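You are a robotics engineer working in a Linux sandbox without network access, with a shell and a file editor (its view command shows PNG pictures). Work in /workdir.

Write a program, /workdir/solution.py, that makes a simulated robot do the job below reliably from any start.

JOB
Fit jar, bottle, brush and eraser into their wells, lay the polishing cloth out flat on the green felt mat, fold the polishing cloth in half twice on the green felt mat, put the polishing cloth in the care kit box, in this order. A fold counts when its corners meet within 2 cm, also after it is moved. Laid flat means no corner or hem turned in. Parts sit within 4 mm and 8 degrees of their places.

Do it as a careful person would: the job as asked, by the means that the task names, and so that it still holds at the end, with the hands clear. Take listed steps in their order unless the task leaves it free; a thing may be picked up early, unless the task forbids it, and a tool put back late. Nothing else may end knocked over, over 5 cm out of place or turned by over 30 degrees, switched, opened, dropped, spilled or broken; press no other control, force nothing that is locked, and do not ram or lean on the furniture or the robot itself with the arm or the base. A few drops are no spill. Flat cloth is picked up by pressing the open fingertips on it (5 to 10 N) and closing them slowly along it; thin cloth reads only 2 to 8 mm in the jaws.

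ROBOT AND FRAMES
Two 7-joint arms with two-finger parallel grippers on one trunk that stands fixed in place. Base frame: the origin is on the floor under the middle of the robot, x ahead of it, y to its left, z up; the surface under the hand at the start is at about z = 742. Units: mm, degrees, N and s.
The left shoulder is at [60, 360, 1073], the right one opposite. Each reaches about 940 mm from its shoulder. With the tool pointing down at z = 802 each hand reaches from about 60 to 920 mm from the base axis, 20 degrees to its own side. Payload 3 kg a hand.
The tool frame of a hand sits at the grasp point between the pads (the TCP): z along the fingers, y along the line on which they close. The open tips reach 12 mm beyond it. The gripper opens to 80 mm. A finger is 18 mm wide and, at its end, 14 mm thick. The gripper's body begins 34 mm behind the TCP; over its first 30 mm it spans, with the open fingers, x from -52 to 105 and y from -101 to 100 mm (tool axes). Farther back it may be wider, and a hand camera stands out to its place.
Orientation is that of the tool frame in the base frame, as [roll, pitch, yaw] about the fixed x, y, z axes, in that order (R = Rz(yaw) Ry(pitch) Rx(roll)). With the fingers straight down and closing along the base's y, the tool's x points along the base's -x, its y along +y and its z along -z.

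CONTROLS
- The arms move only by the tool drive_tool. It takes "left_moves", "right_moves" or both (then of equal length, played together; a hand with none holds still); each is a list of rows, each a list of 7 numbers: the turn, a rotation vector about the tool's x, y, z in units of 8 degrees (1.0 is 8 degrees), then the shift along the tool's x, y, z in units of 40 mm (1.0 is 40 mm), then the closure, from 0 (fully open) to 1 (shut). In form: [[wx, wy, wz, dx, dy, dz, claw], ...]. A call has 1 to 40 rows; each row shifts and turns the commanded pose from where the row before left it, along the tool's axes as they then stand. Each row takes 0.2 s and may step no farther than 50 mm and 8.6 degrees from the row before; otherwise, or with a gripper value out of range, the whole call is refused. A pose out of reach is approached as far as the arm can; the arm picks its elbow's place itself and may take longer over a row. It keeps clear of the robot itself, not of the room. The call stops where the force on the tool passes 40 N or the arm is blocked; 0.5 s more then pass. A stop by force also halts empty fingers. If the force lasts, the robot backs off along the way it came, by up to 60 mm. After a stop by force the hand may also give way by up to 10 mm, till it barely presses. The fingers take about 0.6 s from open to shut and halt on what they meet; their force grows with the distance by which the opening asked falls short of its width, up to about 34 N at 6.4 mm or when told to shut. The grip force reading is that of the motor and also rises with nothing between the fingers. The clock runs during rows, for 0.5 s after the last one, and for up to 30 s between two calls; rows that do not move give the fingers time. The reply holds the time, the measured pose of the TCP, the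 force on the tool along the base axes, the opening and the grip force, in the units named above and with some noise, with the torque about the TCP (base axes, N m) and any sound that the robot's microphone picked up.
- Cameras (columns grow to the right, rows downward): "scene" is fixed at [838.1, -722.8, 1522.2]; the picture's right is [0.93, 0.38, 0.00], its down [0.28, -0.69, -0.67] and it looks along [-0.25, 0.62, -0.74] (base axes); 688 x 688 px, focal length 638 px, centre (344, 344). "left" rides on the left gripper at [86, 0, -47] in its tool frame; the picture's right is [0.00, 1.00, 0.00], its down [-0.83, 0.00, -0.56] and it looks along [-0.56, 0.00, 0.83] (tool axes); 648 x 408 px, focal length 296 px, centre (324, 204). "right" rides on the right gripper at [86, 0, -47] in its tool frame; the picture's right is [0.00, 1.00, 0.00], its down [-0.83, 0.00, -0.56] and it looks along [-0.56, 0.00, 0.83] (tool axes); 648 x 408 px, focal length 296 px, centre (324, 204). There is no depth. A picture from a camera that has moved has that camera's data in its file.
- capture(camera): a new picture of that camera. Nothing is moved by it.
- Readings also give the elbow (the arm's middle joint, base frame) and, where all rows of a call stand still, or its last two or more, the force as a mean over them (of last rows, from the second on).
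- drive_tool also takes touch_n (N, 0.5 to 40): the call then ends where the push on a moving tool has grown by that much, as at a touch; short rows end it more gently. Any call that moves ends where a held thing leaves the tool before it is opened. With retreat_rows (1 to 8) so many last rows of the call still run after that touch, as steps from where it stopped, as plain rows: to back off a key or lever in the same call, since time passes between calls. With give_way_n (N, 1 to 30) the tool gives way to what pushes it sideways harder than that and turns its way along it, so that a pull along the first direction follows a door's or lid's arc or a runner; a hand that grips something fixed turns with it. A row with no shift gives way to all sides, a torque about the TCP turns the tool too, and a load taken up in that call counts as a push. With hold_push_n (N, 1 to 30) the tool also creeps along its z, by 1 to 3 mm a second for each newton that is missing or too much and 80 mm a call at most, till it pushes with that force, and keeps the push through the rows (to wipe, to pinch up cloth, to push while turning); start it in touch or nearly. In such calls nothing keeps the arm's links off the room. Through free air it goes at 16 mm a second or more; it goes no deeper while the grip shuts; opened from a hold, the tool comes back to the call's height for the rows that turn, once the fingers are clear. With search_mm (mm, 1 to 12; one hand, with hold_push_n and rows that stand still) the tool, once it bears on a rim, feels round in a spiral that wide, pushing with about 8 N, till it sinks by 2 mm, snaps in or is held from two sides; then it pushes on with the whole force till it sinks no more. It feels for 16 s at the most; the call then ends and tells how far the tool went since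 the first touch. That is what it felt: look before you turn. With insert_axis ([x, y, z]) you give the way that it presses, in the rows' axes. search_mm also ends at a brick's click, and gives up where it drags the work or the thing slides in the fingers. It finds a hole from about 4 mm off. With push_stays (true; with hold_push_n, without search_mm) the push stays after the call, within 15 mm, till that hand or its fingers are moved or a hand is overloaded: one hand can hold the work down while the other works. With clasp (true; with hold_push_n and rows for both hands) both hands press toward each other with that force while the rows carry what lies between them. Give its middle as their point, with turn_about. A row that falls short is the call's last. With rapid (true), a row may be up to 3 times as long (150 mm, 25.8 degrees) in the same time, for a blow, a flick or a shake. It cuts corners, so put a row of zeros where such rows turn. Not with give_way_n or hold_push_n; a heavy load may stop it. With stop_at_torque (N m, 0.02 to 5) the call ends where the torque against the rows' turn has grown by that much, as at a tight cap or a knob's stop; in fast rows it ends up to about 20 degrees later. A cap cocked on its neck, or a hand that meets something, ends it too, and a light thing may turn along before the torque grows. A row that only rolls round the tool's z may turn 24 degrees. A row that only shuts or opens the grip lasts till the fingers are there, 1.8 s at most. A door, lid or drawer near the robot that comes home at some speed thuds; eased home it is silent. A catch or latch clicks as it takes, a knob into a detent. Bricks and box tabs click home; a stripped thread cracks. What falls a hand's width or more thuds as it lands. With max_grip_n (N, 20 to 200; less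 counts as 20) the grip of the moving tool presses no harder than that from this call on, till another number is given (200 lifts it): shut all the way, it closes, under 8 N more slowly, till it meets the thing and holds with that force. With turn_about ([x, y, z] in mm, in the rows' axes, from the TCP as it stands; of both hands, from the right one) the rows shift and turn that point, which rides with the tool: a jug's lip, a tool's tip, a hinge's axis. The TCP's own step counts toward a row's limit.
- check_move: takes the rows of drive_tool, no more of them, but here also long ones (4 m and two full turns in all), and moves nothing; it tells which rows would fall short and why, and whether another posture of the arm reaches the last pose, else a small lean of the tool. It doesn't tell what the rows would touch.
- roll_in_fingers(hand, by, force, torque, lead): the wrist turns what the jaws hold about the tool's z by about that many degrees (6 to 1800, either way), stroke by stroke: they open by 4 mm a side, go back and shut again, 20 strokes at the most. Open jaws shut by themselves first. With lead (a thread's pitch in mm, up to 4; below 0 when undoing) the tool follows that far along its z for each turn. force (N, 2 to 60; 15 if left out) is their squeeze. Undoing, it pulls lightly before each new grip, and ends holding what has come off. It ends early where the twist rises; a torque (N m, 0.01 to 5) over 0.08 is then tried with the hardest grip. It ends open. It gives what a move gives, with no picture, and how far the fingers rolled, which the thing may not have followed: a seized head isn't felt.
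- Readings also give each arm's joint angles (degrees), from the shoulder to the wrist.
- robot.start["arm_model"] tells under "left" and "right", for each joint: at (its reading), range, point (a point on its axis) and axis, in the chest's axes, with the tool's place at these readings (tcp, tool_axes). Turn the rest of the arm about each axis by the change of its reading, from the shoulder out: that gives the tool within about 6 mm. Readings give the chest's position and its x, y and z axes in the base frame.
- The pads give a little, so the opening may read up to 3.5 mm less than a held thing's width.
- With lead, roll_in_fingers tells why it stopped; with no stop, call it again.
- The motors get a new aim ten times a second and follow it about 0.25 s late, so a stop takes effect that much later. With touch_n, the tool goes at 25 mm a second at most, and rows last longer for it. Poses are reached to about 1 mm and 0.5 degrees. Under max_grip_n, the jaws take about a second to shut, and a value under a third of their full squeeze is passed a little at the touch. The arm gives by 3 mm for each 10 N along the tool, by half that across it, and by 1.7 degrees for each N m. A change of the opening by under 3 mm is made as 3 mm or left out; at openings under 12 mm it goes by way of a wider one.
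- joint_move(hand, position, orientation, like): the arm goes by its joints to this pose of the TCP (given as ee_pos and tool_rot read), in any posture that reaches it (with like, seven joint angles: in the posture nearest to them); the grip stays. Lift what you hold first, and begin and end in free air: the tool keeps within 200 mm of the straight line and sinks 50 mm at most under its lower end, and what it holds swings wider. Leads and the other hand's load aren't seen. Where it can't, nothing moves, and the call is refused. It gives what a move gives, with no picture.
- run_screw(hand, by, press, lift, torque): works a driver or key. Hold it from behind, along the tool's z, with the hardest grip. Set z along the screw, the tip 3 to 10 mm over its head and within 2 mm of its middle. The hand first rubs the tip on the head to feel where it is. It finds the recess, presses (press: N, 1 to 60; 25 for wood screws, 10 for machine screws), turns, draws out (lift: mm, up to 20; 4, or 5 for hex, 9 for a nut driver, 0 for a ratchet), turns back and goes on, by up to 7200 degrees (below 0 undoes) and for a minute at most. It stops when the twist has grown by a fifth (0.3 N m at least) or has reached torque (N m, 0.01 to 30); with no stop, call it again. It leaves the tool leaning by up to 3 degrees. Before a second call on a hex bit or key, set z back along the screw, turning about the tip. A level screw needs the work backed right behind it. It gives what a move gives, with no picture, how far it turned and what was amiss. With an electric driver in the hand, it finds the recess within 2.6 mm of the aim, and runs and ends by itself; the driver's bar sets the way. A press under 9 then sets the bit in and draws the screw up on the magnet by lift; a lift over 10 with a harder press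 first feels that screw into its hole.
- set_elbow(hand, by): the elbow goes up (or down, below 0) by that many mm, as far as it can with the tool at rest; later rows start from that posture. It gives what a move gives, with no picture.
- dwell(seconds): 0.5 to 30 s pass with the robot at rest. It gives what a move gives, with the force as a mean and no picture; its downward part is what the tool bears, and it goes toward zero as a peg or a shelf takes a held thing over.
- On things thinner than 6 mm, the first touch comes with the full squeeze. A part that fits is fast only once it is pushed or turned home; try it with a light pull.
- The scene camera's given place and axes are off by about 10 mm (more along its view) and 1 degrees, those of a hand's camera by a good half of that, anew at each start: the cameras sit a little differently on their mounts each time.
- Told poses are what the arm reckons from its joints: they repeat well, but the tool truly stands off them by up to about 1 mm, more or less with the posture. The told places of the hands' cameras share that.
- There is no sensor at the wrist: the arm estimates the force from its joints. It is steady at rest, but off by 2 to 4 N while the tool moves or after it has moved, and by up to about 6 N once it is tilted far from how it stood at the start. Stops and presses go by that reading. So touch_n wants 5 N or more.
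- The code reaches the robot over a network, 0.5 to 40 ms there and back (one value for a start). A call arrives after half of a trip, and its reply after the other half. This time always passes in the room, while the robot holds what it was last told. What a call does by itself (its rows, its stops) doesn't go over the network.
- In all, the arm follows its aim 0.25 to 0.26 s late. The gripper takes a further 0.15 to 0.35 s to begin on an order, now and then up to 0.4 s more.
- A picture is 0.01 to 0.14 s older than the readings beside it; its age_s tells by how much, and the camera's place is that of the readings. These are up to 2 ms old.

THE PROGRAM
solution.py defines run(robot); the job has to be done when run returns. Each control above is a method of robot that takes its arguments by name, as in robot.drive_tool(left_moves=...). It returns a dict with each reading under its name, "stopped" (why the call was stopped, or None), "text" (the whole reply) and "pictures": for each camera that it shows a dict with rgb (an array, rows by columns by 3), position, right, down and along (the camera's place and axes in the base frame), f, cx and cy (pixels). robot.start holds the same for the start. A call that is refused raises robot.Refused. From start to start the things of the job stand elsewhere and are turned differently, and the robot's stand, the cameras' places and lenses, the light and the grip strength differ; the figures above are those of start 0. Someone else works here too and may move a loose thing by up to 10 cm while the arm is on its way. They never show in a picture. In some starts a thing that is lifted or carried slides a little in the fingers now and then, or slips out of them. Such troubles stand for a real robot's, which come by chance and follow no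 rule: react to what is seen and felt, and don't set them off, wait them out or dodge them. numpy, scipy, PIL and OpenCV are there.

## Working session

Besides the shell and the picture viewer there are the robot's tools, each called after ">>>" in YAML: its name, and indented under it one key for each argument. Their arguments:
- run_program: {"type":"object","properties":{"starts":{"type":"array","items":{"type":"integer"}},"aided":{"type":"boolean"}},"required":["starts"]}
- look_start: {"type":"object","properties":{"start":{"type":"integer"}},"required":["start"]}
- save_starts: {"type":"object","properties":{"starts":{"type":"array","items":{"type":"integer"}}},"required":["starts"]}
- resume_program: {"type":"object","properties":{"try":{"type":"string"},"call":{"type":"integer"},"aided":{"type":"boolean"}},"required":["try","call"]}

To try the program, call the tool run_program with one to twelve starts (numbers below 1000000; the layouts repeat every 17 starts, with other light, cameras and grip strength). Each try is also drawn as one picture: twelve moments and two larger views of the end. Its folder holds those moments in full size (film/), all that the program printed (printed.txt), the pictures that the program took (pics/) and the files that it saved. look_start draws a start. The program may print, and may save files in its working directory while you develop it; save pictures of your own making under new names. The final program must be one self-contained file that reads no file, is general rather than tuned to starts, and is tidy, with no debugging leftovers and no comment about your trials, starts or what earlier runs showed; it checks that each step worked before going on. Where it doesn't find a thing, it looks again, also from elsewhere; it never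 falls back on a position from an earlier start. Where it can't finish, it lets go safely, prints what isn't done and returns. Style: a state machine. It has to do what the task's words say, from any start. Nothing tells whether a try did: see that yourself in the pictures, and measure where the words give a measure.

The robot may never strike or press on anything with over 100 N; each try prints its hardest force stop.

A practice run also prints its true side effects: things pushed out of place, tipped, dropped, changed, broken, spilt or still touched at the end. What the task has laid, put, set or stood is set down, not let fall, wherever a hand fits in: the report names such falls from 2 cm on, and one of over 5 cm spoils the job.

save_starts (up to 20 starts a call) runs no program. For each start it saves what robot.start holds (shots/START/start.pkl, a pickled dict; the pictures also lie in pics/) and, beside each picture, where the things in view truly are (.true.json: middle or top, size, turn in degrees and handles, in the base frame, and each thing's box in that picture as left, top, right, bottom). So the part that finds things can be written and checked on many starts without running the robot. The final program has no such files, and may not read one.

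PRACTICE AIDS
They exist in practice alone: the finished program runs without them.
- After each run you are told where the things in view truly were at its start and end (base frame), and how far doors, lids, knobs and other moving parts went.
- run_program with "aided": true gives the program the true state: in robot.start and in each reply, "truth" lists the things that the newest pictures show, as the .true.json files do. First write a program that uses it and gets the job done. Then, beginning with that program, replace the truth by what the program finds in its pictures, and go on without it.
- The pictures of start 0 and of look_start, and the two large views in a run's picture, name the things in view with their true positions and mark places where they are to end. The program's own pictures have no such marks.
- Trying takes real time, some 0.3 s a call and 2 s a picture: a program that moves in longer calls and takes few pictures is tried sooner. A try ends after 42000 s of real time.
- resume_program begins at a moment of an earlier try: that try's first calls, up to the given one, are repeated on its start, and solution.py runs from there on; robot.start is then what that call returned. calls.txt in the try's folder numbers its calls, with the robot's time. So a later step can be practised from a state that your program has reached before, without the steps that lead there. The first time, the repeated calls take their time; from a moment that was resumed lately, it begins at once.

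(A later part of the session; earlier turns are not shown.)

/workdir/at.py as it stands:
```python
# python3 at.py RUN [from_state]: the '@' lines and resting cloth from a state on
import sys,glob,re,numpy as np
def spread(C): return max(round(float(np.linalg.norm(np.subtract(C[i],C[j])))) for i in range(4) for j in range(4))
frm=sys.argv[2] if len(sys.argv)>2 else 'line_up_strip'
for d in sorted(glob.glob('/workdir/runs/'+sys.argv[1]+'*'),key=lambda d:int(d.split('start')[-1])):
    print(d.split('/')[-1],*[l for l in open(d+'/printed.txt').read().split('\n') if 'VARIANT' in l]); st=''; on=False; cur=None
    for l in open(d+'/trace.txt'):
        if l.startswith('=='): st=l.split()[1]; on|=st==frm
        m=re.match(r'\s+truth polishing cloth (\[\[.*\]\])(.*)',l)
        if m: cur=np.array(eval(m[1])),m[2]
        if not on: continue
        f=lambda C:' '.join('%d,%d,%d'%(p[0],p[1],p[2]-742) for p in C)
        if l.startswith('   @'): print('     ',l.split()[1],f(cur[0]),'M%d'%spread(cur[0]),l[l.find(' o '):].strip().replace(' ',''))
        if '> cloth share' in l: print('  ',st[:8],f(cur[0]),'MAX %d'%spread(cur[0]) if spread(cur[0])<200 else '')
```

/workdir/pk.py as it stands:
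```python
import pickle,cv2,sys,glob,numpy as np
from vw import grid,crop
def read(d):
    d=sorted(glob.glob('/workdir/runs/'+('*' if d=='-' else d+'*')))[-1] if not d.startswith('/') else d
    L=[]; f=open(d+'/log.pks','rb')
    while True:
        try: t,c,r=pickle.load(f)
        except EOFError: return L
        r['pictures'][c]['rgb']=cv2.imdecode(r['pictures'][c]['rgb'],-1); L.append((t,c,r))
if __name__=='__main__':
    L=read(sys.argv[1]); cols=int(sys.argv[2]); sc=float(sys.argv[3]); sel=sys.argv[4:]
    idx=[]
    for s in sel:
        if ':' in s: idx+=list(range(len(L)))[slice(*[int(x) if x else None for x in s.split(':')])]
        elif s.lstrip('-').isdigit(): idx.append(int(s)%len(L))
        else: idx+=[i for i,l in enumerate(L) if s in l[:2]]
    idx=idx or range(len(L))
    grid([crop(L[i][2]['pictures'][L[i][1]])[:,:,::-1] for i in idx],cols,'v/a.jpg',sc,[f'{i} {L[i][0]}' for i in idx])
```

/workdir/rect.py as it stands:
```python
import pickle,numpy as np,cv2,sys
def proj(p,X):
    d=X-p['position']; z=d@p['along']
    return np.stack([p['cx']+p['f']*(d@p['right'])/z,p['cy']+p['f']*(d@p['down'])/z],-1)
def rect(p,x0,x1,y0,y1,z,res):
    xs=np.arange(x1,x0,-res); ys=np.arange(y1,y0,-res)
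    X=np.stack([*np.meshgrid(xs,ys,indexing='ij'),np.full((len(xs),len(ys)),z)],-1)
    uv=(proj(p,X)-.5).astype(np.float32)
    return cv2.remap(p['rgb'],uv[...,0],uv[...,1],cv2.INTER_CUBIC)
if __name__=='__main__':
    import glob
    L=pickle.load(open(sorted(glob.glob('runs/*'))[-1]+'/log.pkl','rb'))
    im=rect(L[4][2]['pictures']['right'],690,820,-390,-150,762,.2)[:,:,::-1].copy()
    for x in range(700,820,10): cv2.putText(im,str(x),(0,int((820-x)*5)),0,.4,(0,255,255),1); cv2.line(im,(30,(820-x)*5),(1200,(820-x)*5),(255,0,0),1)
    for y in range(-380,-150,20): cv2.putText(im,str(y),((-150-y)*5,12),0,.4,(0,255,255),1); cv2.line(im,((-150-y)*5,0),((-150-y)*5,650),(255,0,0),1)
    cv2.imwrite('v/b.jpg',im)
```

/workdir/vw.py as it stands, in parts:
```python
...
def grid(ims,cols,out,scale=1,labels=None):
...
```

>>> run_program:
  starts: [121,122,123,124,125,126,127,128,129,130,131,132]
  aided: true

```text
start 121: the program ran to its end; ended at 462 s after 344 calls; force stops 0; side effects: none; picture: runs/081_start121/film.png
truly, at the start (base frame, mm): shoe cream jar middle [651.0, -91.0, 763.0], turned 116.0 degrees; sole wash bottle middle [700.0, 81.0, 788.0], turned -176.0 degrees; polish brush middle [536.0, -148.0, 760.0], turned -88.0 degrees; suede eraser middle [670.0, -207.0, 758.0], turned -46.0 degrees; polishing cloth middle [694.0, 240.0, 753.0], its own corners [[586.0, 324.0, 744.0], [517.0, 210.0, 743.0], [804.0, 189.0, 743.0], [865.0, 286.0, 746.0]], 40% lying open; green felt mat top [710.0, -65.0, 742.0], turned 90.0 degrees; care kit box top [616.0, -370.0, 746.0], turned -90.0 degrees; care kit box middle [655.0, -370.0, 755.0], turned -90.0 degrees; harbour style block middle [642.0, 495.0, 754.0], turned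 -87.0 degrees; number one cube middle [580.0, 490.0, 754.0], turned -96.0 degrees
truly, at the end (base frame, mm): shoe cream jar middle [758.0, -311.0, 771.0], turned 112.0 degrees; sole wash bottle middle [763.0, -370.0, 796.0], turned -171.0 degrees; polish brush middle [783.0, -433.0, 768.0], turned -85.0 degrees; suede eraser middle [746.0, -437.0, 766.0], turned 95.0 degrees; polishing cloth middle [607.0, -410.0, 760.0], its own corners [[679.0, -345.0, 750.0], [672.0, -344.0, 751.0], [662.0, -334.0, 752.0], [672.0, -346.0, 748.0]], 21% lying open; green felt mat top [710.0, -65.0, 742.0], turned 90.0 degrees; care kit box top [622.0, -389.0, 746.0], turned -85.0 degrees; number one cube middle [580.0, 490.0, 754.0], turned -96.0 degrees; dune style block middle [580.0, 580.0, 754.0], turned -90.0 degrees; harbour style block middle [642.0, 495.0, 754.0], turned -87.0 degrees; number zero cube middle [642.0, 580.0, 754.0], turned -82.0 degrees; care kit box middle [661.0, -385.0, 755.0], turned -85.0 degrees; meadow style block middle [704.0, 580.0, 754.0], turned -88.0 degrees; sale header middle [780.0, 510.0, 781.0], turned -90.0 degrees; header rack middle [780.0, 510.0, 750.0], turned -90.0 degrees
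VARIANT depth 25 pin 0 hang 0
inspect_part stand_part inspect_part smooth_cloth smooth_cloth centre_cloth fold_once fold_twice stow_cloth check_all tray [[-101.0, 32.0], [-83.0, -83.0], [55.0, -103.0], [60.0, 37.0]]
room 58

start 122: the program ran to its end; ended at 386 s after 277 calls; force stops 0; side effects: none; picture: runs/081_start122/film.png
truly, at the start (base frame, mm): shoe cream jar middle [721.0, 160.0, 763.0], turned -170.0 degrees; sole wash bottle middle [563.0, -6.0, 788.0], turned 32.0 degrees; polish brush middle [727.0, 20.0, 760.0], turned -111.0 degrees; suede eraser middle [626.0, 75.0, 758.0], turned 134.0 degrees; polishing cloth middle [723.0, 269.0, 753.0], its own corners [[615.0, 352.0, 744.0], [546.0, 240.0, 743.0], [833.0, 218.0, 743.0], [892.0, 317.0, 747.0]], 38% lying open; green felt mat top [710.0, 35.0, 742.0], turned 90.0 degrees; care kit box top [616.0, -270.0, 746.0], turned -90.0 degrees; care kit box middle [655.0, -270.0, 755.0], turned -90.0 degrees; number one cube middle [580.0, 590.0, 754.0], turned -96.0 degrees
truly, at the end (base frame, mm): shoe cream jar middle [758.0, -204.0, 771.0], turned -170.0 degrees; sole wash bottle middle [757.0, -262.0, 796.0], turned 32.0 degrees; polish brush middle [773.0, -328.0, 768.0], turned -90.0 degrees; suede eraser middle [735.0, -328.0, 766.0], turned 90.0 degrees; polishing cloth middle [598.0, -294.0, 766.0], its own corners [[687.0, -268.0, 747.0], [693.0, -262.0, 749.0], [662.0, -240.0, 747.0], [642.0, -246.0, 747.0]], 20% lying open; green felt mat top [710.0, 35.0, 742.0], turned 90.0 degrees; number one cube middle [580.0, 590.0, 754.0], turned -96.0 degrees; harbour style block middle [642.0, 595.0, 754.0], turned -87.0 degrees; dune style block middle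 [580.0, 680.0, 754.0], turned -90.0 degrees; care kit box middle [655.0, -270.0, 755.0], turned -90.0 degrees; number zero cube middle [642.0, 680.0, 754.0], turned -82.0 degrees
VARIANT depth 33 pin 0 hang 0
smooth_cloth smooth_cloth centre_cloth fold_once fold_twice stow_cloth check_all tray [[-73.0, 46.0], [-85.0, -84.0], [42.0, -96.0], [55.0, 35.0]]

start 123: the program ran to its end; ended at 465 s after 340 calls; force stops 0; side effects: none; picture: runs/081_start123/film.png
truly, at the start (base frame, mm): shoe cream jar middle [574.0, 50.0, 763.0], turned 173.0 degrees; sole wash bottle middle [753.0, 34.0, 788.0], turned 107.0 degrees; polish brush middle [727.0, -106.0, 760.0], turned 113.0 degrees; suede eraser middle [575.0, -182.0, 758.0], turned 45.0 degrees; polishing cloth middle [705.0, 216.0, 753.0], its own corners [[593.0, 294.0, 744.0], [530.0, 177.0, 743.0], [818.0, 170.0, 743.0], [873.0, 269.0, 750.0]], 38% lying open; green felt mat top [710.0, -65.0, 742.0], turned 90.0 degrees; care kit box top [616.0, -370.0, 746.0], turned -90.0 degrees; care kit box middle [655.0, -370.0, 755.0], turned -90.0 degrees; number one cube middle [580.0, 490.0, 754.0], turned -96.0 degrees; harbour style block middle [642.0, 495.0, 754.0], turned -87.0 degrees; sale header middle [780.0, 510.0, 781.0], turned -90.0 degrees; header rack middle [780.0, 510.0, 750.0], turned -90.0 degrees; dune style block middle [580.0, 580.0, 754.0], turned -90.0 degrees; number zero cube middle [642.0, 580.0, 754.0], turned -82.0 degrees
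truly, at the end (base frame, mm): shoe cream jar middle [758.0, -313.0, 771.0], turned 178.0 degrees; sole wash bottle middle [762.0, -370.0, 796.0], turned 112.0 degrees; polish brush middle [782.0, -433.0, 768.0], turned 95.0 degrees; suede eraser middle [743.0, -438.0, 766.0], turned 94.0 degrees; polishing cloth middle [607.0, -399.0, 762.0], its own corners [[673.0, -320.0, 747.0], [680.0, -329.0, 750.0], [674.0, -323.0, 751.0], [643.0, -379.0, 747.0]], 24% lying open; green felt mat top [710.0, -65.0, 742.0], turned 90.0 degrees; care kit box top [621.0, -388.0, 746.0], turned -86.0 degrees; number one cube middle [580.0, 490.0, 754.0], turned -96.0 degrees; dune style block middle [580.0, 580.0, 754.0], turned -90.0 degrees; harbour style block middle [642.0, 495.0, 754.0], turned -87.0 degrees; number zero cube middle [642.0, 580.0, 754.0], turned -82.0 degrees; care kit box middle [660.0, -385.0, 755.0], turned -86.0 degrees; meadow style block middle [704.0, 580.0, 754.0], turned -88.0 degrees
VARIANT depth 17 pin 1 hang 0
inspect_part inspect_part smooth_cloth smooth_cloth centre_cloth fold_once fold_twice stow_cloth check_all tray [[-90.0, 47.0], [-79.0, -88.0], [43.0, -101.0], [57.0, 60.0]]
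room 40

start 124: the program ran to its end; ended at 506 s after 362 calls; force stops 0; side effects: none; picture: runs/081_start124/film.png
truly, at the start (base frame, mm): shoe cream jar middle [588.0, 87.0, 763.0], turned 40.0 degrees; sole wash bottle middle [768.0, -9.0, 788.0], turned -25.0 degrees; polish brush middle [497.0, -53.0, 760.0], turned 88.0 degrees; suede eraser middle [638.0, 172.0, 758.0], turned -173.0 degrees; polishing cloth middle [704.0, 321.0, 753.0], its own corners [[604.0, 415.0, 744.0], [526.0, 306.0, 743.0], [809.0, 261.0, 743.0], [877.0, 352.0, 747.0]], 39% lying open; green felt mat top [710.0, 35.0, 742.0], turned 90.0 degrees; care kit box top [616.0, -270.0, 746.0], turned -90.0 degrees; care kit box middle [655.0, -270.0, 755.0], turned -90.0 degrees; number one cube middle [580.0, 590.0, 754.0], turned -96.0 degrees; harbour style block middle [642.0, 595.0, 754.0], turned -87.0 degrees; sale header middle [780.0, 610.0, 781.0], turned -90.0 degrees; header rack middle [780.0, 610.0, 750.0], turned -90.0 degrees; dune style block middle [580.0, 680.0, 754.0], turned -90.0 degrees; number zero cube middle [642.0, 680.0, 754.0], turned -82.0 degrees
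truly, at the end (base frame, mm): shoe cream jar middle [760.0, -213.0, 771.0], turned 43.0 degrees; sole wash bottle middle [765.0, -269.0, 796.0], turned -25.0 degrees; polish brush middle [788.0, -335.0, 768.0], turned 94.0 degrees; suede eraser middle [748.0, -338.0, 766.0], turned 95.0 degrees; polishing cloth middle [603.0, -307.0, 758.0], its own corners [[670.0, -236.0, 750.0], [671.0, -235.0, 752.0], [667.0, -223.0, 752.0], [661.0, -244.0, 747.0]], 25% lying open; green felt mat top [710.0, 35.0, 742.0], turned 90.0 degrees; care kit box top [625.0, -289.0, 746.0], turned -85.0 degrees; number one cube middle [580.0, 590.0, 754.0], turned -96.0 degrees; harbour style block middle [642.0, 595.0, 754.0], turned -87.0 degrees; dune style block middle [580.0, 680.0, 754.0], turned -90.0 degrees; care kit box middle [664.0, -286.0, 755.0], turned -85.0 degrees; number zero cube middle [642.0, 680.0, 754.0], turned -82.0 degrees
VARIANT depth 25 pin 1 hang 0
stand_part inspect_part smooth_cloth smooth_cloth centre_cloth fold_once fold_twice fold_twice stow_cloth check_all tray [[-93.0, 48.0], [-92.0, -87.0], [64.0, -89.0], [49.0, 63.0]]
room 35

start 125: the program ran to its end; ended at 678 s after 445 calls; force stops 0; side effects: none; picture: runs/081_start125/film.png
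truly, at the start (base frame, mm): shoe cream jar middle [612.0, 60.0, 763.0], turned 175.0 degrees; sole wash bottle middle [605.0, -69.0, 788.0], turned 27.0 degrees; polish brush middle [724.0, -10.0, 760.0], turned 103.0 degrees; suede eraser middle [579.0, -191.0, 758.0], turned 137.0 degrees; polishing cloth middle [695.0, 201.0, 753.0], its own corners [[602.0, 300.0, 744.0], [516.0, 198.0, 743.0], [795.0, 133.0, 743.0], [871.0, 219.0, 750.0]], 39% lying open; green felt mat top [710.0, -65.0, 742.0], turned 90.0 degrees; care kit box top [616.0, -370.0, 746.0], turned -90.0 degrees; care kit box middle [655.0, -370.0, 755.0], turned -90.0 degrees; number one cube middle [580.0, 490.0, 754.0], turned -96.0 degrees; harbour style block middle [642.0, 495.0, 754.0], turned -87.0 degrees; sale header middle [780.0, 510.0, 781.0], turned -90.0 degrees; header rack middle [780.0, 510.0, 750.0], turned -90.0 degrees
truly, at the end (base frame, mm): shoe cream jar middle [757.0, -311.0, 771.0], turned 179.0 degrees; sole wash bottle middle [761.0, -369.0, 796.0], turned 31.0 degrees; polish brush middle [782.0, -432.0, 768.0], turned 94.0 degrees; suede eraser middle [745.0, -436.0, 766.0], turned -86.0 degrees; polishing cloth middle [606.0, -414.0, 765.0], its own corners [[669.0, -368.0, 748.0], [666.0, -354.0, 747.0], [666.0, -345.0, 747.0], [682.0, -397.0, 750.0]], 21% lying open; green felt mat top [710.0, -65.0, 742.0], turned 90.0 degrees; care kit box top [621.0, -386.0, 746.0], turned -86.0 degrees; number one cube middle [580.0, 490.0, 754.0], turned -96.0 degrees; dune style block middle [580.0, 580.0, 754.0], turned -90.0 degrees; harbour style block middle [642.0, 495.0, 754.0], turned -87.0 degrees; number zero cube middle [642.0, 580.0, 754.0], turned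 -82.0 degrees; care kit box middle [660.0, -383.0, 755.0], turned -86.0 degrees; meadow style block middle [704.0, 580.0, 754.0], turned -88.0 degrees; sale header middle [780.0, 510.0, 781.0], turned -90.0 degrees; header rack middle [780.0, 510.0, 750.0], turned -90.0 degrees
VARIANT depth 33 pin 1 hang 0
smooth_cloth smooth_cloth centre_cloth fold_once fold_twice fold_twice fold_twice fold_twice fold_twice fold_twice fold_twice stow_cloth check_all tray [[-85.0, 28.0], [-75.0, -104.0], [62.0, -79.0], [46.0, 35.0]]
room 52

start 126: the program ran to its end; ended at 399 s after 288 calls; force stops 1, the hardest at 70 N; side effects: none; picture: runs/081_start126/film.png
truly, at the start (base frame, mm): shoe cream jar middle [579.0, 15.0, 763.0], turned 118.0 degrees; sole wash bottle middle [666.0, -115.0, 788.0], turned -130.0 degrees; polish brush middle [592.0, -186.0, 760.0], turned 101.0 degrees; suede eraser middle [764.0, -23.0, 758.0], turned 144.0 degrees; polishing cloth middle [734.0, 223.0, 753.0], its own corners [[631.0, 314.0, 744.0], [555.0, 206.0, 743.0], [839.0, 164.0, 743.0], [907.0, 258.0, 749.0]], 39% lying open; green felt mat top [710.0, -65.0, 742.0], turned 90.0 degrees; care kit box top [616.0, -370.0, 746.0], turned -90.0 degrees; care kit box middle [655.0, -370.0, 755.0], turned -90.0 degrees; number one cube middle [580.0, 490.0, 754.0], turned -96.0 degrees; harbour style block middle [642.0, 495.0, 754.0], turned -87.0 degrees; sale header middle [780.0, 510.0, 781.0], turned -90.0 degrees; dune style block middle [580.0, 580.0, 754.0], turned -90.0 degrees; number zero cube middle [642.0, 580.0, 754.0], turned -82.0 degrees
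truly, at the end (base frame, mm): shoe cream jar middle [751.0, -305.0, 771.0], turned 118.0 degrees; sole wash bottle middle [753.0, -363.0, 796.0], turned -130.0 degrees; polish brush middle [769.0, -427.0, 768.0], turned 91.0 degrees; suede eraser middle [731.0, -428.0, 766.0], turned 91.0 degrees; polishing cloth middle [603.0, -442.0, 775.0], its own corners [[598.0, -382.0, 749.0], [633.0, -439.0, 758.0], [608.0, -406.0, 750.0], [594.0, -386.0, 747.0]], 20% lying open; green felt mat top [710.0, -65.0, 742.0], turned 90.0 degrees; care kit box top [611.0, -372.0, 746.0], turned -89.0 degrees; care kit box middle [650.0, -372.0, 755.0], turned -89.0 degrees; sale header middle [780.0, 510.0, 781.0], turned -90.0 degrees
VARIANT depth 17 pin 0 hang -15
smooth_cloth smooth_cloth centre_cloth fold_once fold_twice stow_cloth check_all tray [[-91.0, -34.0], [0.0, -165.0], [104.0, -103.0], [-47.0, 21.0]]
room 94

start 127: the program ran to its end; ended at 546 s after 375 calls; force stops 0; side effects: none; picture: runs/081_start127/film.png
truly, at the start (base frame, mm): shoe cream jar middle [708.0, 9.0, 763.0], turned -91.0 degrees; sole wash bottle middle [650.0, 120.0, 788.0], turned -131.0 degrees; polish brush middle [580.0, 39.0, 760.0], turned 120.0 degrees; suede eraser middle [791.0, -45.0, 758.0], turned 76.0 degrees; polishing cloth middle [785.0, 337.0, 753.0], its own corners [[663.0, 399.0, 744.0], [617.0, 274.0, 743.0], [902.0, 307.0, 743.0], [945.0, 411.0, 750.0]], 39% lying open; green felt mat top [760.0, 35.0, 742.0], turned 90.0 degrees; care kit box top [666.0, -270.0, 746.0], turned -90.0 degrees; care kit box middle [705.0, -270.0, 755.0], turned -90.0 degrees
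truly, at the end (base frame, mm): shoe cream jar middle [808.0, -204.0, 771.0], turned -91.0 degrees; sole wash bottle middle [808.0, -262.0, 796.0], turned -131.0 degrees; polish brush middle [823.0, -328.0, 768.0], turned 90.0 degrees; suede eraser middle [786.0, -328.0, 766.0], turned 90.0 degrees; polishing cloth middle [631.0, -281.0, 766.0], its own corners [[687.0, -196.0, 748.0], [684.0, -230.0, 758.0], [698.0, -240.0, 754.0], [660.0, -188.0, 747.0]], 24% lying open; green felt mat top [760.0, 35.0, 742.0], turned 90.0 degrees; care kit box top [666.0, -270.0, 746.0], turned -90.0 degrees; care kit box middle [705.0, -270.0, 755.0], turned -90.0 degrees
VARIANT depth 25 pin 0 hang -15
smooth_cloth smooth_cloth free_corner smooth_cloth free_corner smooth_cloth centre_cloth fold_once fold_twice fold_twice stow_cloth check_all tray [[-110.0, 59.0], [-97.0, -91.0], [40.0, -82.0], [20.0, 74.0]]
room 22

start 128: the program ran to its end; ended at 415 s after 301 calls; force stops 0; side effects: none; picture: runs/081_start128/film.png
truly, at the start (base frame, mm): shoe cream jar middle [517.0, 17.0, 763.0], turned 84.0 degrees; sole wash bottle middle [618.0, -121.0, 788.0], turned 137.0 degrees; polish brush middle [494.0, -106.0, 760.0], turned -112.0 degrees; suede eraser middle [749.0, -63.0, 758.0], turned -33.0 degrees; polishing cloth middle [725.0, 167.0, 753.0], its own corners [[631.0, 265.0, 744.0], [546.0, 163.0, 743.0], [826.0, 99.0, 743.0], [900.0, 189.0, 748.0]], 39% lying open; green felt mat top [710.0, -115.0, 742.0], turned 90.0 degrees; care kit box top [616.0, -420.0, 746.0], turned -90.0 degrees; care kit box middle [655.0, -420.0, 755.0], turned -90.0 degrees; number one cube middle [580.0, 440.0, 754.0], turned -96.0 degrees;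 harbour style block middle [642.0, 445.0, 754.0], turned -87.0 degrees
truly, at the end (base frame, mm): shoe cream jar middle [757.0, -354.0, 771.0], turned 84.0 degrees; sole wash bottle middle [758.0, -412.0, 796.0], turned 131.0 degrees; polish brush middle [774.0, -478.0, 768.0], turned -90.0 degrees; suede eraser middle [735.0, -478.0, 766.0], turned -90.0 degrees; polishing cloth middle [599.0, -434.0, 766.0], its own corners [[676.0, -372.0, 749.0], [683.0, -395.0, 747.0], [680.0, -389.0, 749.0], [654.0, -393.0, 747.0]], 19% lying open; green felt mat top [710.0, -115.0, 742.0], turned 90.0 degrees; care kit box top [616.0, -420.0, 746.0], turned -90.0 degrees; care kit box middle [655.0, -420.0, 755.0], turned -90.0 degrees
VARIANT depth 33 pin 0 hang -15
inspect_part search_part smooth_cloth smooth_cloth centre_cloth fold_once fold_twice stow_cloth check_all tray [[-65.0, 60.0], [-82.0, -79.0], [56.0, -43.0], [60.0, 47.0]]

start 129: the program ran to its end; ended at 402 s after 289 calls; force stops 0; side effects: none; picture: runs/081_start129/film.png
truly, at the start (base frame, mm): shoe cream jar middle [737.0, -102.0, 763.0], turned 55.0 degrees; sole wash bottle middle [649.0, -152.0, 788.0], turned -33.0 degrees; polish brush middle [583.0, -143.0, 760.0], turned -86.0 degrees; suede eraser middle [587.0, -61.0, 758.0], turned -165.0 degrees; polishing cloth middle [727.0, 243.0, 753.0], its own corners [[623.0, 332.0, 744.0], [550.0, 220.0, 743.0], [834.0, 187.0, 743.0], [899.0, 280.0, 749.0]], 39% lying open; green felt mat top [710.0, -15.0, 742.0], turned 90.0 degrees; care kit box top [616.0, -320.0, 746.0], turned -90.0 degrees; care kit box middle [655.0, -320.0, 755.0], turned -90.0 degrees
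truly, at the end (base frame, mm): shoe cream jar middle [757.0, -258.0, 771.0], turned 58.0 degrees; sole wash bottle middle [761.0, -317.0, 796.0], turned -30.0 degrees; polish brush middle [779.0, -383.0, 768.0], turned -87.0 degrees; suede eraser middle [741.0, -384.0, 766.0], turned 93.0 degrees; polishing cloth middle [588.0, -362.0, 756.0], its own corners [[655.0, -278.0, 749.0], [665.0, -313.0, 752.0], [659.0, -297.0, 752.0], [646.0, -276.0, 747.0]], 26% lying open; green felt mat top [710.0, -15.0, 742.0], turned 90.0 degrees; care kit box top [619.0, -332.0, 746.0], turned -87.0 degrees; care kit box middle [658.0, -330.0, 755.0], turned -87.0 degrees
VARIANT depth 17 pin 1 hang -15
smooth_cloth smooth_cloth centre_cloth fold_once fold_twice stow_cloth check_all tray [[-102.0, 57.0], [-106.0, -109.0], [54.0, -104.0], [36.0, 49.0]]
room 51

start 130: the program ran to its end; ended at 423 s after 310 calls; force stops 0; side effects: none; picture: runs/081_start130/film.png
truly, at the start (base frame, mm): shoe cream jar middle [764.0, -85.0, 763.0], turned 102.0 degrees; sole wash bottle middle [612.0, 65.0, 788.0], turned -176.0 degrees; polish brush middle [702.0, -7.0, 760.0], turned -34.0 degrees; suede eraser middle [555.0, 121.0, 758.0], turned -164.0 degrees; polishing cloth middle [719.0, 317.0, 753.0], its own corners [[605.0, 393.0, 744.0], [543.0, 277.0, 743.0], [832.0, 273.0, 743.0], [884.0, 377.0, 748.0]], 39% lying open; green felt mat top [710.0, 35.0, 742.0], turned 90.0 degrees; care kit box top [616.0, -270.0, 746.0], turned -90.0 degrees; care kit box middle [655.0, -270.0, 755.0], turned -90.0 degrees; number one cube middle [580.0, 590.0, 754.0], turned -96.0 degrees
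truly, at the end (base frame, mm): shoe cream jar middle [759.0, -209.0, 771.0], turned 136.0 degrees; sole wash bottle middle [765.0, -266.0, 796.0], turned -171.0 degrees; polish brush middle [786.0, -331.0, 768.0], turned -85.0 degrees; suede eraser middle [749.0, -334.0, 766.0], turned 95.0 degrees; polishing cloth middle [613.0, -302.0, 761.0], its own corners [[680.0, -232.0, 747.0], [688.0, -233.0, 747.0], [673.0, -221.0, 747.0], [664.0, -230.0, 747.0]], 24% lying open; green felt mat top [710.0, 35.0, 742.0], turned 90.0 degrees; care kit box top [625.0, -288.0, 746.0], turned -85.0 degrees; care kit box middle [664.0, -284.0, 755.0], turned -85.0 degrees
VARIANT depth 25 pin 1 hang -15
inspect_part smooth_cloth smooth_cloth centre_cloth fold_once fold_twice stow_cloth check_all tray [[-101.0, 53.0], [-81.0, -80.0], [61.0, -91.0], [52.0, 63.0]]
room 41

start 131: the program ran to its end; ended at 440 s after 317 calls; force stops 0; side effects: none; picture: runs/081_start131/film.png
truly, at the start (base frame, mm): shoe cream jar middle [666.0, 25.0, 763.0], turned -87.0 degrees; sole wash bottle middle [520.0, -205.0, 788.0], turned 9.0 degrees; polish brush middle [651.0, -115.0, 760.0], turned 160.0 degrees; suede eraser middle [566.0, -117.0, 758.0], turned -175.0 degrees; polishing cloth middle [714.0, 209.0, 753.0], its own corners [[621.0, 310.0, 744.0], [534.0, 209.0, 743.0], [813.0, 140.0, 743.0], [889.0, 227.0, 749.0]], 39% lying open; green felt mat top [710.0, -65.0, 742.0], turned 90.0 degrees; care kit box top [616.0, -370.0, 746.0], turned -90.0 degrees; care kit box middle [655.0, -370.0, 755.0], turned -90.0 degrees; number one cube middle [580.0, 490.0, 754.0], turned -96.0 degrees; harbour style block middle [642.0, 495.0, 754.0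], turned -87.0 degrees
truly, at the end (base frame, mm): shoe cream jar middle [764.0, -309.0, 771.0], turned -82.0 degrees; sole wash bottle middle [770.0, -366.0, 796.0], turned 14.0 degrees; polish brush middle [792.0, -431.0, 768.0], turned -84.0 degrees; suede eraser middle [754.0, -434.0, 766.0], turned 95.0 degrees; polishing cloth middle [617.0, -411.0, 764.0], its own corners [[683.0, -347.0, 747.0], [682.0, -329.0, 749.0], [654.0, -310.0, 747.0], [667.0, -362.0, 747.0]], 25% lying open; green felt mat top [710.0, -65.0, 742.0], turned 90.0 degrees; number one cube middle [580.0, 490.0, 754.0], turned -96.0 degrees; dune style block middle [580.0, 580.0, 754.0], turned -90.0 degrees; harbour style block middle [642.0, 495.0, 754.0], turned -87.0 degrees; number zero cube middle [642.0, 580.0, 754.0], turned -82.0 degrees; care kit box middle [668.0, -384.0, 755.0], turned -84.0 degrees; meadow style block middle [704.0, 580.0, 754.0], turned -88.0 degrees; sale header middle [780.0, 510.0, 781.0], turned -90.0 degrees; header rack middle [780.0, 510.0, 750.0], turned -90.0 degrees
VARIANT depth 33 pin 1 hang -15
inspect_part smooth_cloth smooth_cloth centre_cloth fold_once fold_twice stow_cloth check_all tray [[-102.0, 32.0], [-63.0, -104.0], [63.0, -76.0], [32.0, 74.0]]
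room 43

start 132: the program ran to its end; ended at 374 s after 281 calls; force stops 5, the hardest at 53 N; side effects: none; picture: runs/081_start132/film.png
truly, at the start (base frame, mm): shoe cream jar middle [706.0, 69.0, 763.0], turned 170.0 degrees; sole wash bottle middle [784.0, -78.0, 788.0], turned -11.0 degrees; polish brush middle [726.0, -147.0, 760.0], turned -179.0 degrees; suede eraser middle [636.0, 81.0, 758.0], turned 128.0 degrees; polishing cloth middle [753.0, 277.0, 753.0], its own corners [[628.0, 332.0, 744.0], [587.0, 206.0, 743.0], [872.0, 253.0, 743.0], [907.0, 364.0, 749.0]], 39% lying open; green felt mat top [760.0, -15.0, 742.0], turned 90.0 degrees; care kit box top [666.0, -320.0, 746.0], turned -90.0 degrees; care kit box middle [705.0, -320.0, 755.0], turned -90.0 degrees; number one cube middle [630.0, 540.0, 754.0], turned -96.0 degrees; harbour style block middle [692.0, 545.0, 754.0], turned -87.0 degrees
truly, at the end (base frame, mm): shoe cream jar middle [807.0, -254.0, 771.0], turned 171.0 degrees; sole wash bottle middle [807.0, -312.0, 796.0], turned -10.0 degrees; polish brush middle [823.0, -378.0, 768.0], turned -89.0 degrees; suede eraser middle [785.0, -378.0, 766.0], turned 90.0 degrees; polishing cloth middle [650.0, -341.0, 772.0], its own corners [[681.0, -362.0, 749.0], [655.0, -400.0, 747.0], [695.0, -348.0, 747.0], [643.0, -343.0, 747.0]], 21% lying open; green felt mat top [760.0, -15.0, 742.0], turned 90.0 degrees; care kit box top [666.0, -320.0, 746.0], turned -90.0 degrees; care kit box middle [705.0, -320.0, 755.0], turned -90.0 degrees
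VARIANT depth 17 pin 0 hang 0
smooth_cloth smooth_cloth centre_cloth fold_once fold_twice stow_cloth check_all tray [[-0.0, 78.0], [-95.0, -63.0], [-17.0, -132.0], [55.0, 36.0]]
room 46
```

```bash
cd /workdir && sed -i "s/print('     ',l.split()\[1\],f(cur\[0\]),/print('     ',l.split()[1],f(cur[0]),'M%d'%spread(cur[0]),/" at.py && python3 at.py 081 fold_twice 2>&1 | cut -c1-130 | grep -v "above\|down \|over \|loosed"
```

```text
081_start121 VARIANT depth 25 pin 0 hang 0
   fold_twi 518,70,1 821,64,2 819,66,3 514,77,3 
      shut 536,75,1 801,62,2 795,66,3 533,83,2 M269 o[3.2,3.0][666,60,760]
      hanging 758,61,14 784,59,13 795,65,25 749,63,14 M47 o[3.2][762,56,905]
   fold_twi 654,62,4 656,64,6 650,71,6 646,67,1 MAX 12
   turn_pac 677,62,4 679,64,6 674,71,6 669,67,1 MAX 12
      tapy 678,55,4 680,57,6 675,62,7 669,60,1 M12 o[0.0][642,74,801]
      tapx 674,56,4 675,58,6 671,63,7 668,61,1 M9 o[0.0][681,30,800]
   stow_clo 674,56,4 675,58,6 671,63,7 668,61,1 MAX 9
      gathered 675,53,4 676,52,6 669,60,6 668,59,1 M12 o[23.7][539,-48,755]
      shut 673,51,3 674,49,6 664,58,6 666,57,1 M13 o[6.2][538,-48,756]
      hanging 655,32,109 652,34,118 642,44,122 644,28,104 M24 o[6.2][584,-10,986]
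      landing 675,-332,6 668,-331,7 652,-329,7 669,-332,5 M23 o[6.2][598,-388,871]
      laid 676,-334,8 670,-332,9 661,-322,10 669,-334,6 M19 o[6.2][554,-432,763]
      rest 676,-334,8 670,-332,9 660,-322,10 669,-334,6 M20 o[80.0][602,-372,1030]
      rest 679,-345,8 672,-344,9 662,-334,10 672,-346,6 M20 o[79.8][602,-370,1031]
081_start122 VARIANT depth 33 pin 0 hang 0
   fold_twi 521,98,1 822,94,2 817,96,3 512,102,2 
      shut 540,101,1 804,88,2 798,92,3 535,104,2 M269 o[3.3,3.0][668,86,761]
      hanging 769,86,16 779,85,14 804,96,29 761,87,15 M46 o[3.3][763,84,907]
   fold_twi 655,86,2 658,90,5 649,102,6 648,90,1 MAX 18
   turn_pac 670,87,2 673,92,5 664,104,6 663,91,1 MAX 18
      tapy 671,86,2 674,90,6 666,102,6 663,89,1 M17 o[0.0][640,104,800]
      tapx 670,87,2 671,91,6 663,103,6 662,90,1 M18 o[0.0][677,61,800]
   stow_clo 670,87,2 671,91,6 663,103,6 662,90,1 MAX 18
      gathered 668,87,2 672,85,5 658,101,6 659,91,1 M21 o[22.4][554,-17,757]
      shut 665,89,2 670,78,7 647,98,9 656,92,1 M31 o[4.3][552,-16,758]
      hanging 678,60,123 683,66,127 661,92,141 587,38,63 M120 o[4.3][594,27,986]
      landing 686,-260,7 688,-256,10 669,-226,25 643,-241,5 M48 o[4.3][600,-288,870]
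      laid 688,-273,5 693,-273,7 661,-238,5 642,-246,5 M58 o[4.3][562,-326,764]
      rest 687,-268,5 693,-262,7 662,-240,5 642,-246,5 M53 o[79.9][604,-268,1030]
081_start123 VARIANT depth 17 pin 1 hang 0
   fold_twi 519,70,1 821,66,2 819,68,3 512,73,2 
      shut 539,77,1 800,67,2 798,68,3 534,80,2 M266 o[3.4,3.6][668,59,762]
      hanging 785,65,19 786,60,17 800,66,27 765,70,14 M38 o[3.4][764,58,906]
   fold_twi 650,70,3 653,64,6 645,73,6 643,76,1 MAX 16
   turn_pac 671,71,3 674,65,6 668,73,7 665,77,1 MAX 16
      tapy 672,69,4 675,64,6 668,71,7 664,72,1 M14 o[0.0][637,80,800]
      tapx 668,70,4 671,64,5 666,72,6 663,74,1 M13 o[0.0][679,34,800]
   stow_clo 668,70,4 671,64,5 666,72,6 663,74,1 MAX 13
      gathered 669,70,3 671,63,4 666,71,7 663,74,1 M14 o[23.1][540,-63,754]
      shut 669,70,3 671,63,4 666,71,7 663,74,1 M14 o[6.3][540,-63,756]
      hanging 628,41,94 638,34,101 633,42,107 606,15,80 M47 o[6.3][581,-19,985]
      landing 671,-298,5 678,-309,5 670,-306,7 645,-351,5 M59 o[6.3][600,-388,870]
      laid 673,-307,5 678,-319,8 672,-313,8 639,-363,5 M66 o[6.3][550,-436,762]
      rest 672,-308,5 679,-318,7 673,-311,8 638,-364,5 M66 o[80.0][604,-371,1030]
      rest 673,-320,5 680,-329,8 674,-323,9 643,-379,5 M66 o[79.8][604,-371,1031]
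081_start124 VARIANT depth 25 pin 1 hang 0
   fold_twi 520,99,1 823,91,3 818,94,3 514,103,2 
      shut 527,97,1 813,78,3 801,87,3 533,108,1 M287 o[2.7,3.6][667,87,761]
   fold_twi 520,103,1 824,79,2 819,85,3 517,109,2 
      shut 538,110,1 801,82,2 798,85,3 534,114,2 M269 o[3.3,3.3][667,85,761]
      hanging 777,82,16 803,75,22 806,86,29 760,88,15 M48 o[3.3][762,77,906]
   fold_twi 656,90,3 661,83,6 656,94,7 649,95,1 MAX 18
   turn_pac 669,103,3 676,97,6 669,108,7 661,107,1 MAX 19
      tapy 670,97,2 678,91,6 671,101,6 661,100,1 M20 o[0.9][635,110,800]
      tapx 668,98,3 671,90,6 666,102,7 660,101,1 M16 o[0.9][680,73,800]
   stow_clo 668,98,3 671,90,6 666,102,7 660,101,1 MAX 16
      gathered 667,98,2 671,91,2 666,101,9 660,101,1 M15 o[24.3][551,-25,755]
      shut 667,98,2 671,91,2 666,101,8 660,101,1 M15 o[6.6][550,-26,756]
      hanging 631,69,99 632,72,104 626,85,105 623,65,96 M22 o[6.6][590,19,985]
      landing 663,-226,5 660,-222,5 653,-211,5 654,-232,5 M21 o[6.6][598,-288,870]
      laid 665,-225,7 665,-223,9 662,-210,10 656,-232,5 M23 o[6.6][553,-331,762]
      rest 665,-224,8 666,-223,10 664,-210,10 656,-232,5 M24 o[80.1][602,-268,1030]
      rest 670,-236,8 671,-235,10 667,-223,10 661,-244,5 M22 o[79.5][602,-267,1030]
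081_start125 VARIANT depth 33 pin 1 hang 0
   fold_twi 517,71,1 822,65,2 823,66,4 520,76,3 
      shut 517,68,1 816,60,3 800,66,3 537,80,2 M299 o[2.5,2.2][671,59,761]
   fold_twi 514,69,1 820,61,2 819,62,3 523,77,2 
      shut 524,60,1 805,65,3 798,70,3 534,65,2 M281 o[2.5,13.5][667,53,760]
   fold_twi 517,63,1 823,64,2 822,67,3 525,68,2 
      shut 528,53,1 811,63,2 801,71,3 533,56,2 M283 o[2.5,12.0][670,53,761]
   fold_twi 521,53,1 826,64,1 826,67,3 523,55,3 
      shut 529,45,1 813,69,3 808,73,3 537,49,2 M285 o[2.2,14.0][674,48,761]
   fold_twi 517,46,1 824,73,1 825,76,3 524,49,2 
      shut 532,19,1 814,68,3 806,74,3 537,31,1 M286 o[2.5,3.8][672,49,761]
   fold_twi 523,27,1 825,76,2 823,80,3 529,39,2 
      shut 534,9,1 812,77,3 804,82,3 546,23,2 M286 o[2.5,4.0][679,48,760]
   fold_twi 530,23,1 833,80,3 828,85,3 533,31,2 
      shut 550,16,1 810,83,2 807,87,3 551,18,3 M268 o[4.5,3.8][682,46,761]
      hanging 770,59,11 806,71,14 806,79,20 763,50,15 M52 o[4.2][776,63,905]
   fold_twi 672,41,3 672,48,6 667,54,7 667,32,1 MAX 23
   turn_pac 676,34,3 677,40,6 673,46,7 670,26,1 MAX 21
      tapy 676,34,3 677,39,6 674,45,7 670,26,1 M20 o[0.0][637,47,800]
      tapx 671,34,3 671,39,5 668,45,6 668,27,1 M19 o[0.0][681,3,800]
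   stow_clo 671,34,3 671,39,5 668,45,6 668,27,1 MAX 19
      gathered 671,34,2 671,38,4 667,44,7 668,27,1 M18 o[24.5][557,-88,757]
      shut 671,34,3 671,38,4 667,44,8 668,27,1 M18 o[7.5][557,-88,757]
      hanging 649,-18,108 649,-8,109 652,-1,108 650,-56,87 M59 o[6.5][596,-43,985]
      landing 662,-363,5 664,-352,5 668,-344,5 670,-392,5 M48 o[6.5][598,-388,870]
      laid 663,-361,5 662,-349,5 664,-339,5 673,-392,7 M54 o[6.8][560,-426,764]
      rest 664,-358,6 662,-345,5 663,-335,5 675,-388,8 M54 o[79.8][603,-370,1030]
      rest 669,-368,6 666,-354,5 666,-345,5 682,-397,8 M54 o[80.0][603,-370,1030]
081_start126 VARIANT depth 17 pin 0 hang -15
   fold_twi 520,70,1 824,62,2 819,64,3 515,76,2 
      shut 538,75,1 806,58,3 801,61,3 535,81,2 M272 o[3.2,3.2][669,59,762]
      hanging 785,61,17 788,57,15 808,67,34 763,64,15 M49 o[3.2][765,54,907]
   fold_twi 655,69,3 659,63,6 645,76,6 644,74,1 MAX 19
   turn_pac 680,67,3 684,62,6 672,75,6 670,73,1 MAX 18
      tapy 681,62,3 685,56,6 673,70,6 670,66,1 M19 o[0.0][639,78,800]
      tapx 678,63,3 679,56,6 671,71,6 669,67,1 M17 o[0.0][686,39,800]
   stow_clo 678,63,3 679,56,6 671,71,6 669,67,1 MAX 17
      gathered 679,62,3 679,54,6 672,70,6 670,67,1 M17 o[24.2][540,-58,754]
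      shut 679,60,3 680,53,6 672,69,6 671,66,1 M18 o[2.5][541,-59,756]
      hanging 606,15,73 611,13,75 605,32,78 590,7,70 M30 o[2.2][584,-16,985]
      landing 656,-321,6 663,-323,7 656,-306,5 643,-323,5 M21 o[2.2][599,-388,870]
      laid 656,-321,7 663,-323,9 656,-306,5 643,-323,5 M21 o[2.2][549,-438,763]
      rest 603,-381,7 637,-438,16 613,-405,8 598,-385,5 M67 o[80.0][602,-371,1030]
      rest 598,-382,7 633,-439,16 608,-406,8 594,-386,5 M67 o[80.0][602,-370,1030]
081_start127 VARIANT depth 25 pin 0 hang -15
   fold_twi 566,94,1 868,91,6 870,96,8 563,98,4 
      shut 580,94,1 851,92,7 848,98,8 587,103,1 M271 o[2.5,2.9][721,86,760]
   fold_twi 572,100,1 859,93,6 857,99,7 575,107,3 
      shut 593,116,1 846,87,5 851,88,8 595,119,2 M260 o[3.6,2.3][718,91,762]
      hanging 832,102,22 839,68,32 858,89,28 792,111,29 M70 o[3.4][813,90,906]
   fold_twi 707,111,3 695,85,5 706,95,9 682,116,1 MAX 34
   turn_pac 722,111,3 710,85,5 721,94,9 696,116,1 MAX 34
      tapy 722,107,3 711,84,5 723,93,9 696,109,1 M32 o[0.0][688,115,800]
      tapx 718,110,1 710,84,5 720,93,6 695,111,1 M31 o[0.0][727,62,800]
   stow_clo 718,110,1 710,84,5 720,93,6 695,111,1 MAX 31
      gathered 720,110,1 712,80,9 719,84,13 697,113,1 M38 o[22.9][590,-25,756]
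      shut 712,110,1 708,74,11 715,78,15 688,112,1 M46 o[3.4][589,-25,757]
      hanging 644,83,84 658,70,115 670,61,114 612,90,90 M69 o[3.4][629,19,985]
      landing 687,-197,9 687,-227,7 696,-243,5 660,-188,5 M66 o[3.4][648,-288,871]
      laid 687,-196,6 685,-229,14 699,-240,10 659,-188,7 M66 o[3.4][606,-332,764]
      rest 687,-196,6 684,-230,16 698,-240,12 660,-188,5 M65 o[80.0][652,-268,1030]
081_start128 VARIANT depth 33 pin 0 hang -15
   fold_twi 521,71,1 824,65,2 820,68,5 514,74,2 
      shut 541,79,1 808,60,2 803,63,4 536,83,2 M273 o[3.4,3.4][669,60,761]
      hanging 780,64,16 783,57,12 801,70,27 761,70,15 M42 o[3.1][764,58,906]
   fold_twi 654,67,3 660,60,6 653,71,6 649,72,1 MAX 17
   turn_pac 675,66,3 681,59,6 675,71,6 670,72,1 MAX 18
      tapy 676,62,2 682,55,6 676,67,6 670,67,1 M18 o[0.0][638,78,800]
      tapx 674,63,3 676,54,5 672,67,7 670,68,1 M16 o[0.0][684,37,800]
   stow_clo 674,63,3 676,54,5 672,67,7 670,68,1 MAX 16
      gathered 669,64,3 674,50,6 661,64,7 664,69,1 M22 o[23.2][548,-47,757]
      shut 669,63,3 674,47,6 659,60,6 663,68,1 M24 o[5.0][547,-48,758]
      hanging 639,35,107 662,25,120 659,33,124 618,33,80 M60 o[5.0][593,-7,985]
      landing 659,-377,6 672,-396,12 668,-390,16 654,-368,6 M34 o[5.0][598,-438,872]
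      laid 674,-373,7 682,-397,5 678,-392,6 654,-392,5 M28 o[5.0][559,-476,765]
      rest 676,-372,7 683,-395,5 680,-389,7 654,-393,5 M30 o[80.1][603,-421,1030]
081_start129 VARIANT depth 17 pin 1 hang -15
   fold_twi 522,67,1 825,65,2 819,68,3 515,74,1 
      shut 539,75,1 804,64,2 796,69,2 534,81,2 M271 o[4.5,3.3][669,58,760]
      hanging 767,60,14 791,52,12 806,67,31 754,62,13 M55 o[3.3][765,54,904]
   fold_twi 656,63,3 661,58,5 651,71,6 648,69,1 MAX 17
   turn_pac 677,63,3 682,58,5 673,71,6 669,69,1 MAX 17
      tapy 678,57,3 683,52,5 675,65,6 669,63,1 M18 o[0.0][639,76,800]
      tapx 674,59,3 677,51,6 670,66,6 667,64,1 M17 o[0.0][682,36,801]
   stow_clo 674,59,3 677,51,6 670,66,6 667,64,1 MAX 17
      gathered 673,58,3 677,50,3 671,65,7 667,64,1 M17 o[22.2][538,-58,754]
      shut 673,58,3 677,50,3 671,65,7 667,64,1 M17 o[2.4][538,-58,756]
      hanging 601,9,73 613,11,77 606,29,78 591,12,72 M23 o[2.4][582,-16,985]
      landing 654,-271,5 664,-272,8 654,-256,8 643,-267,5 M22 o[2.4][598,-337,871]
      laid 655,-271,7 664,-272,10 654,-257,10 644,-267,5 M21 o[2.4][549,-386,764]
      rest 653,-271,7 661,-307,10 656,-290,10 644,-268,5 M43 o[80.1][602,-318,1030]
      rest 655,-278,7 665,-313,10 659,-297,10 646,-276,5 M42 o[79.8][601,-319,1029]
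081_start130 VARIANT depth 25 pin 1 hang -15
   fold_twi 521,98,1 823,93,2 818,96,3 514,106,2 
      shut 537,98,1 805,91,2 799,94,3 533,105,2 M272 o[3.0,3.7][668,88,761]
      hanging 781,87,17 797,81,15 808,93,31 770,91,15 M41 o[3.0][764,84,906]
   fold_twi 654,87,3 658,87,6 644,104,3 647,93,1 MAX 22
   turn_pac 673,90,3 678,90,6 663,107,3 667,96,1 MAX 23
      tapy 674,89,2 679,90,6 665,105,1 667,93,1 M21 o[0.0][638,105,800]
      tapx 672,90,3 674,90,6 662,106,1 666,95,1 M21 o[0.0][682,59,800]
   stow_clo 672,90,3 674,90,6 662,106,1 666,95,1 MAX 21
      gathered 672,90,3 675,89,4 662,106,9 666,94,1 M22 o[23.0][538,-26,756]
      shut 672,90,3 675,89,4 662,106,9 666,94,1 M22 o[3.4][536,-26,757]
      hanging 624,53,83 634,55,85 624,68,99 601,56,76 M35 o[3.4][576,18,985]
      landing 673,-221,5 682,-223,5 664,-215,6 660,-216,5 M23 o[3.4][598,-288,871]
      laid 676,-220,5 684,-224,5 670,-210,5 660,-216,5 M25 o[3.4][554,-332,763]
      rest 675,-220,5 684,-221,5 670,-208,5 660,-216,5 M25 o[80.0][602,-268,1030]
      rest 680,-232,5 688,-233,5 673,-221,5 664,-230,5 M24 o[80.0][602,-268,1030]
081_start131 VARIANT depth 33 pin 1 hang -15
   fold_twi 522,70,1 824,67,2 819,69,3 514,74,1 
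      shut 540,76,1 806,62,2 798,66,3 535,81,2 M272 o[3.4,3.6][670,60,760]
      hanging 766,66,15 799,61,15 807,73,35 754,68,16 M57 o[3.4][764,58,906]
   fold_twi 655,67,3 661,64,7 641,79,5 648,73,1 MAX 25
   turn_pac 675,66,3 681,62,7 662,79,5 667,72,1 MAX 26
      tapy 675,63,3 682,60,7 664,76,3 668,68,1 M24 o[0.0][639,79,800]
      tapx 674,64,3 679,60,7 663,76,3 667,69,1 M23 o[0.0][684,37,801]
   stow_clo 674,64,3 679,60,7 663,76,3 667,69,1 MAX 23
      gathered 674,64,4 678,59,7 663,76,8 667,69,1 M23 o[23.6][556,-46,757]
      shut 674,64,4 678,59,7 663,76,8 667,69,1 M23 o[7.0][556,-46,758]
      hanging 649,17,98 661,38,102 643,60,106 622,9,81 M61 o[6.2][601,-7,985]
      landing 673,-333,5 669,-321,5 644,-311,5 655,-346,9 M37 o[6.2][599,-388,870]
      laid 675,-335,5 671,-311,7 645,-308,5 657,-347,5 M41 o[6.4][563,-426,766]
      rest 674,-334,5 674,-316,7 648,-294,5 657,-347,5 M54 o[80.0][604,-370,1030]
      rest 683,-347,5 682,-329,7 654,-310,5 667,-362,5 M54 o[80.0][605,-370,1030]
081_start132 VARIANT depth 17 pin 0 hang 0
   fold_twi 570,72,1 872,66,3 869,70,4 562,74,2 
      shut 589,77,1 857,59,3 851,63,4 584,81,2 M274 o[3.4,3.0][718,61,761]
      hanging 831,65,17 835,59,14 855,68,27 802,71,15 M54 o[3.0][813,60,906]
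   fold_twi 705,64,3 708,60,6 703,72,7 699,70,1 MAX 14
   turn_pac 725,63,3 728,59,6 724,70,7 720,69,1 MAX 14
      tapy 727,58,3 730,54,6 726,64,7 721,62,1 M13 o[0.4][691,76,800]
      tapx 723,59,3 724,53,6 723,65,8 719,63,1 M12 o[0.4][731,32,800]
   stow_clo 723,59,3 724,53,6 723,65,8 719,63,1 MAX 12
      gathered 724,59,3 725,52,6 724,64,7 720,63,1 M13 o[22.8][586,-56,755]
      shut 725,57,3 725,50,6 725,62,7 721,61,1 M13 o[2.7][586,-57,755]
      hanging 661,21,82 670,16,84 660,29,84 647,20,82 M23 o[2.7][631,-18,985]
      landing 710,-266,5 718,-271,8 707,-257,9 691,-267,5 M27 o[2.7][649,-337,869]
      laid 710,-266,5 718,-271,8 707,-258,9 691,-267,5 M27 o[2.7][600,-386,761]
      rest 681,-362,7 655,-400,5 695,-348,5 643,-343,5 M66 o[80.2][653,-319,1030]
      rest 681,-362,7 655,-400,5 695,-348,5 643,-343,5 M66 o[79.8][653,-319,1029]
```

```bash
cd /workdir && for s in 121 124 129 132 123; do grep "pic .* \(above\|down\|gathered\|shut\|hanging\|over\|landing\|laid\|loosed\|rest\)$" runs/081_start$s/trace.txt | awk '{printf "%s:%s:%s ", $3,$4,$5}'; echo; done; cat > pt.py <<'E'
# python3 pt.py COLS SCALE state tag:cam,tag:cam run run ...
import sys
from pk import read
from vw import grid
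ims=[];lab=[]
for r in sys.argv[4:]:
    L=read(r)
    for w in sys.argv[3].split(','):
        t,c,*n=w.split(':'); m=[i for i,x in enumerate(L) if x[0]==t and x[1][0]==c]
        if not m: continue
        i=m[int(n[0]) if n else -1]; im=L[i][2]['pictures'][L[i][1]]['rgb'][:,:,::-1]
        if c=='s':
            import cv2; im=cv2.resize(im[180:490,60:552],(648,408))
        ims.append(im); lab.append(f'{r} {i} {t}')
grid(ims,int(sys.argv[1]),'v/a.jpg',float(sys.argv[2]),lab)
E
python3 pt.py 4 0.75 down:r,gathered:r,shut:r,hanging:r,over:s,landing:s,laid:r,rest:r:0 081_start121 081_start124 081_start129
```

```text
53:left:shut 54:right:shut 55:left:hanging 61:left:shut 62:right:shut 63:left:hanging 70:right:above 71:right:down 72:right:gathered 73:right:shut 74:right:hanging 75:scene:hanging 76:right:over 77:scene:over 78:right:landing 79:scene:landing 80:right:laid 81:scene:laid 82:right:loosed 84:right:rest 86:right:rest 
48:left:shut 49:right:shut 50:left:hanging 56:left:shut 57:right:shut 61:left:shut 62:right:shut 63:left:hanging 70:right:above 71:right:down 72:right:gathered 73:right:shut 74:right:hanging 75:scene:hanging 76:right:over 77:scene:over 78:right:landing 79:scene:landing 80:right:laid 81:scene:laid 82:right:loosed 84:right:rest 86:right:rest 
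38:left:shut 39:right:shut 40:left:hanging 46:left:shut 47:right:shut 48:left:hanging 55:right:above 56:right:down 57:right:gathered 58:right:shut 59:right:hanging 60:scene:hanging 61:right:over 62:scene:over 63:right:landing 64:scene:landing 65:right:laid 66:scene:laid 67:right:loosed 69:right:rest 71:right:rest 
38:left:shut 39:right:shut 40:left:hanging 46:left:shut 47:right:shut 48:left:hanging 55:right:above 56:right:down 57:right:gathered 58:right:shut 59:right:hanging 60:scene:hanging 61:right:over 62:scene:over 63:right:landing 64:scene:landing 65:right:laid 66:scene:laid 67:right:loosed 69:right:rest 71:right:rest 
53:left:shut 54:right:shut 55:left:hanging 62:left:shut 63:right:shut 64:left:hanging 71:right:above 72:right:down 73:right:gathered 74:right:shut 75:right:hanging 76:scene:hanging 77:right:over 78:scene:over 79:right:landing 80:scene:landing 81:right:laid 82:scene:laid 83:right:loosed 85:right:rest 87:right:rest 
```

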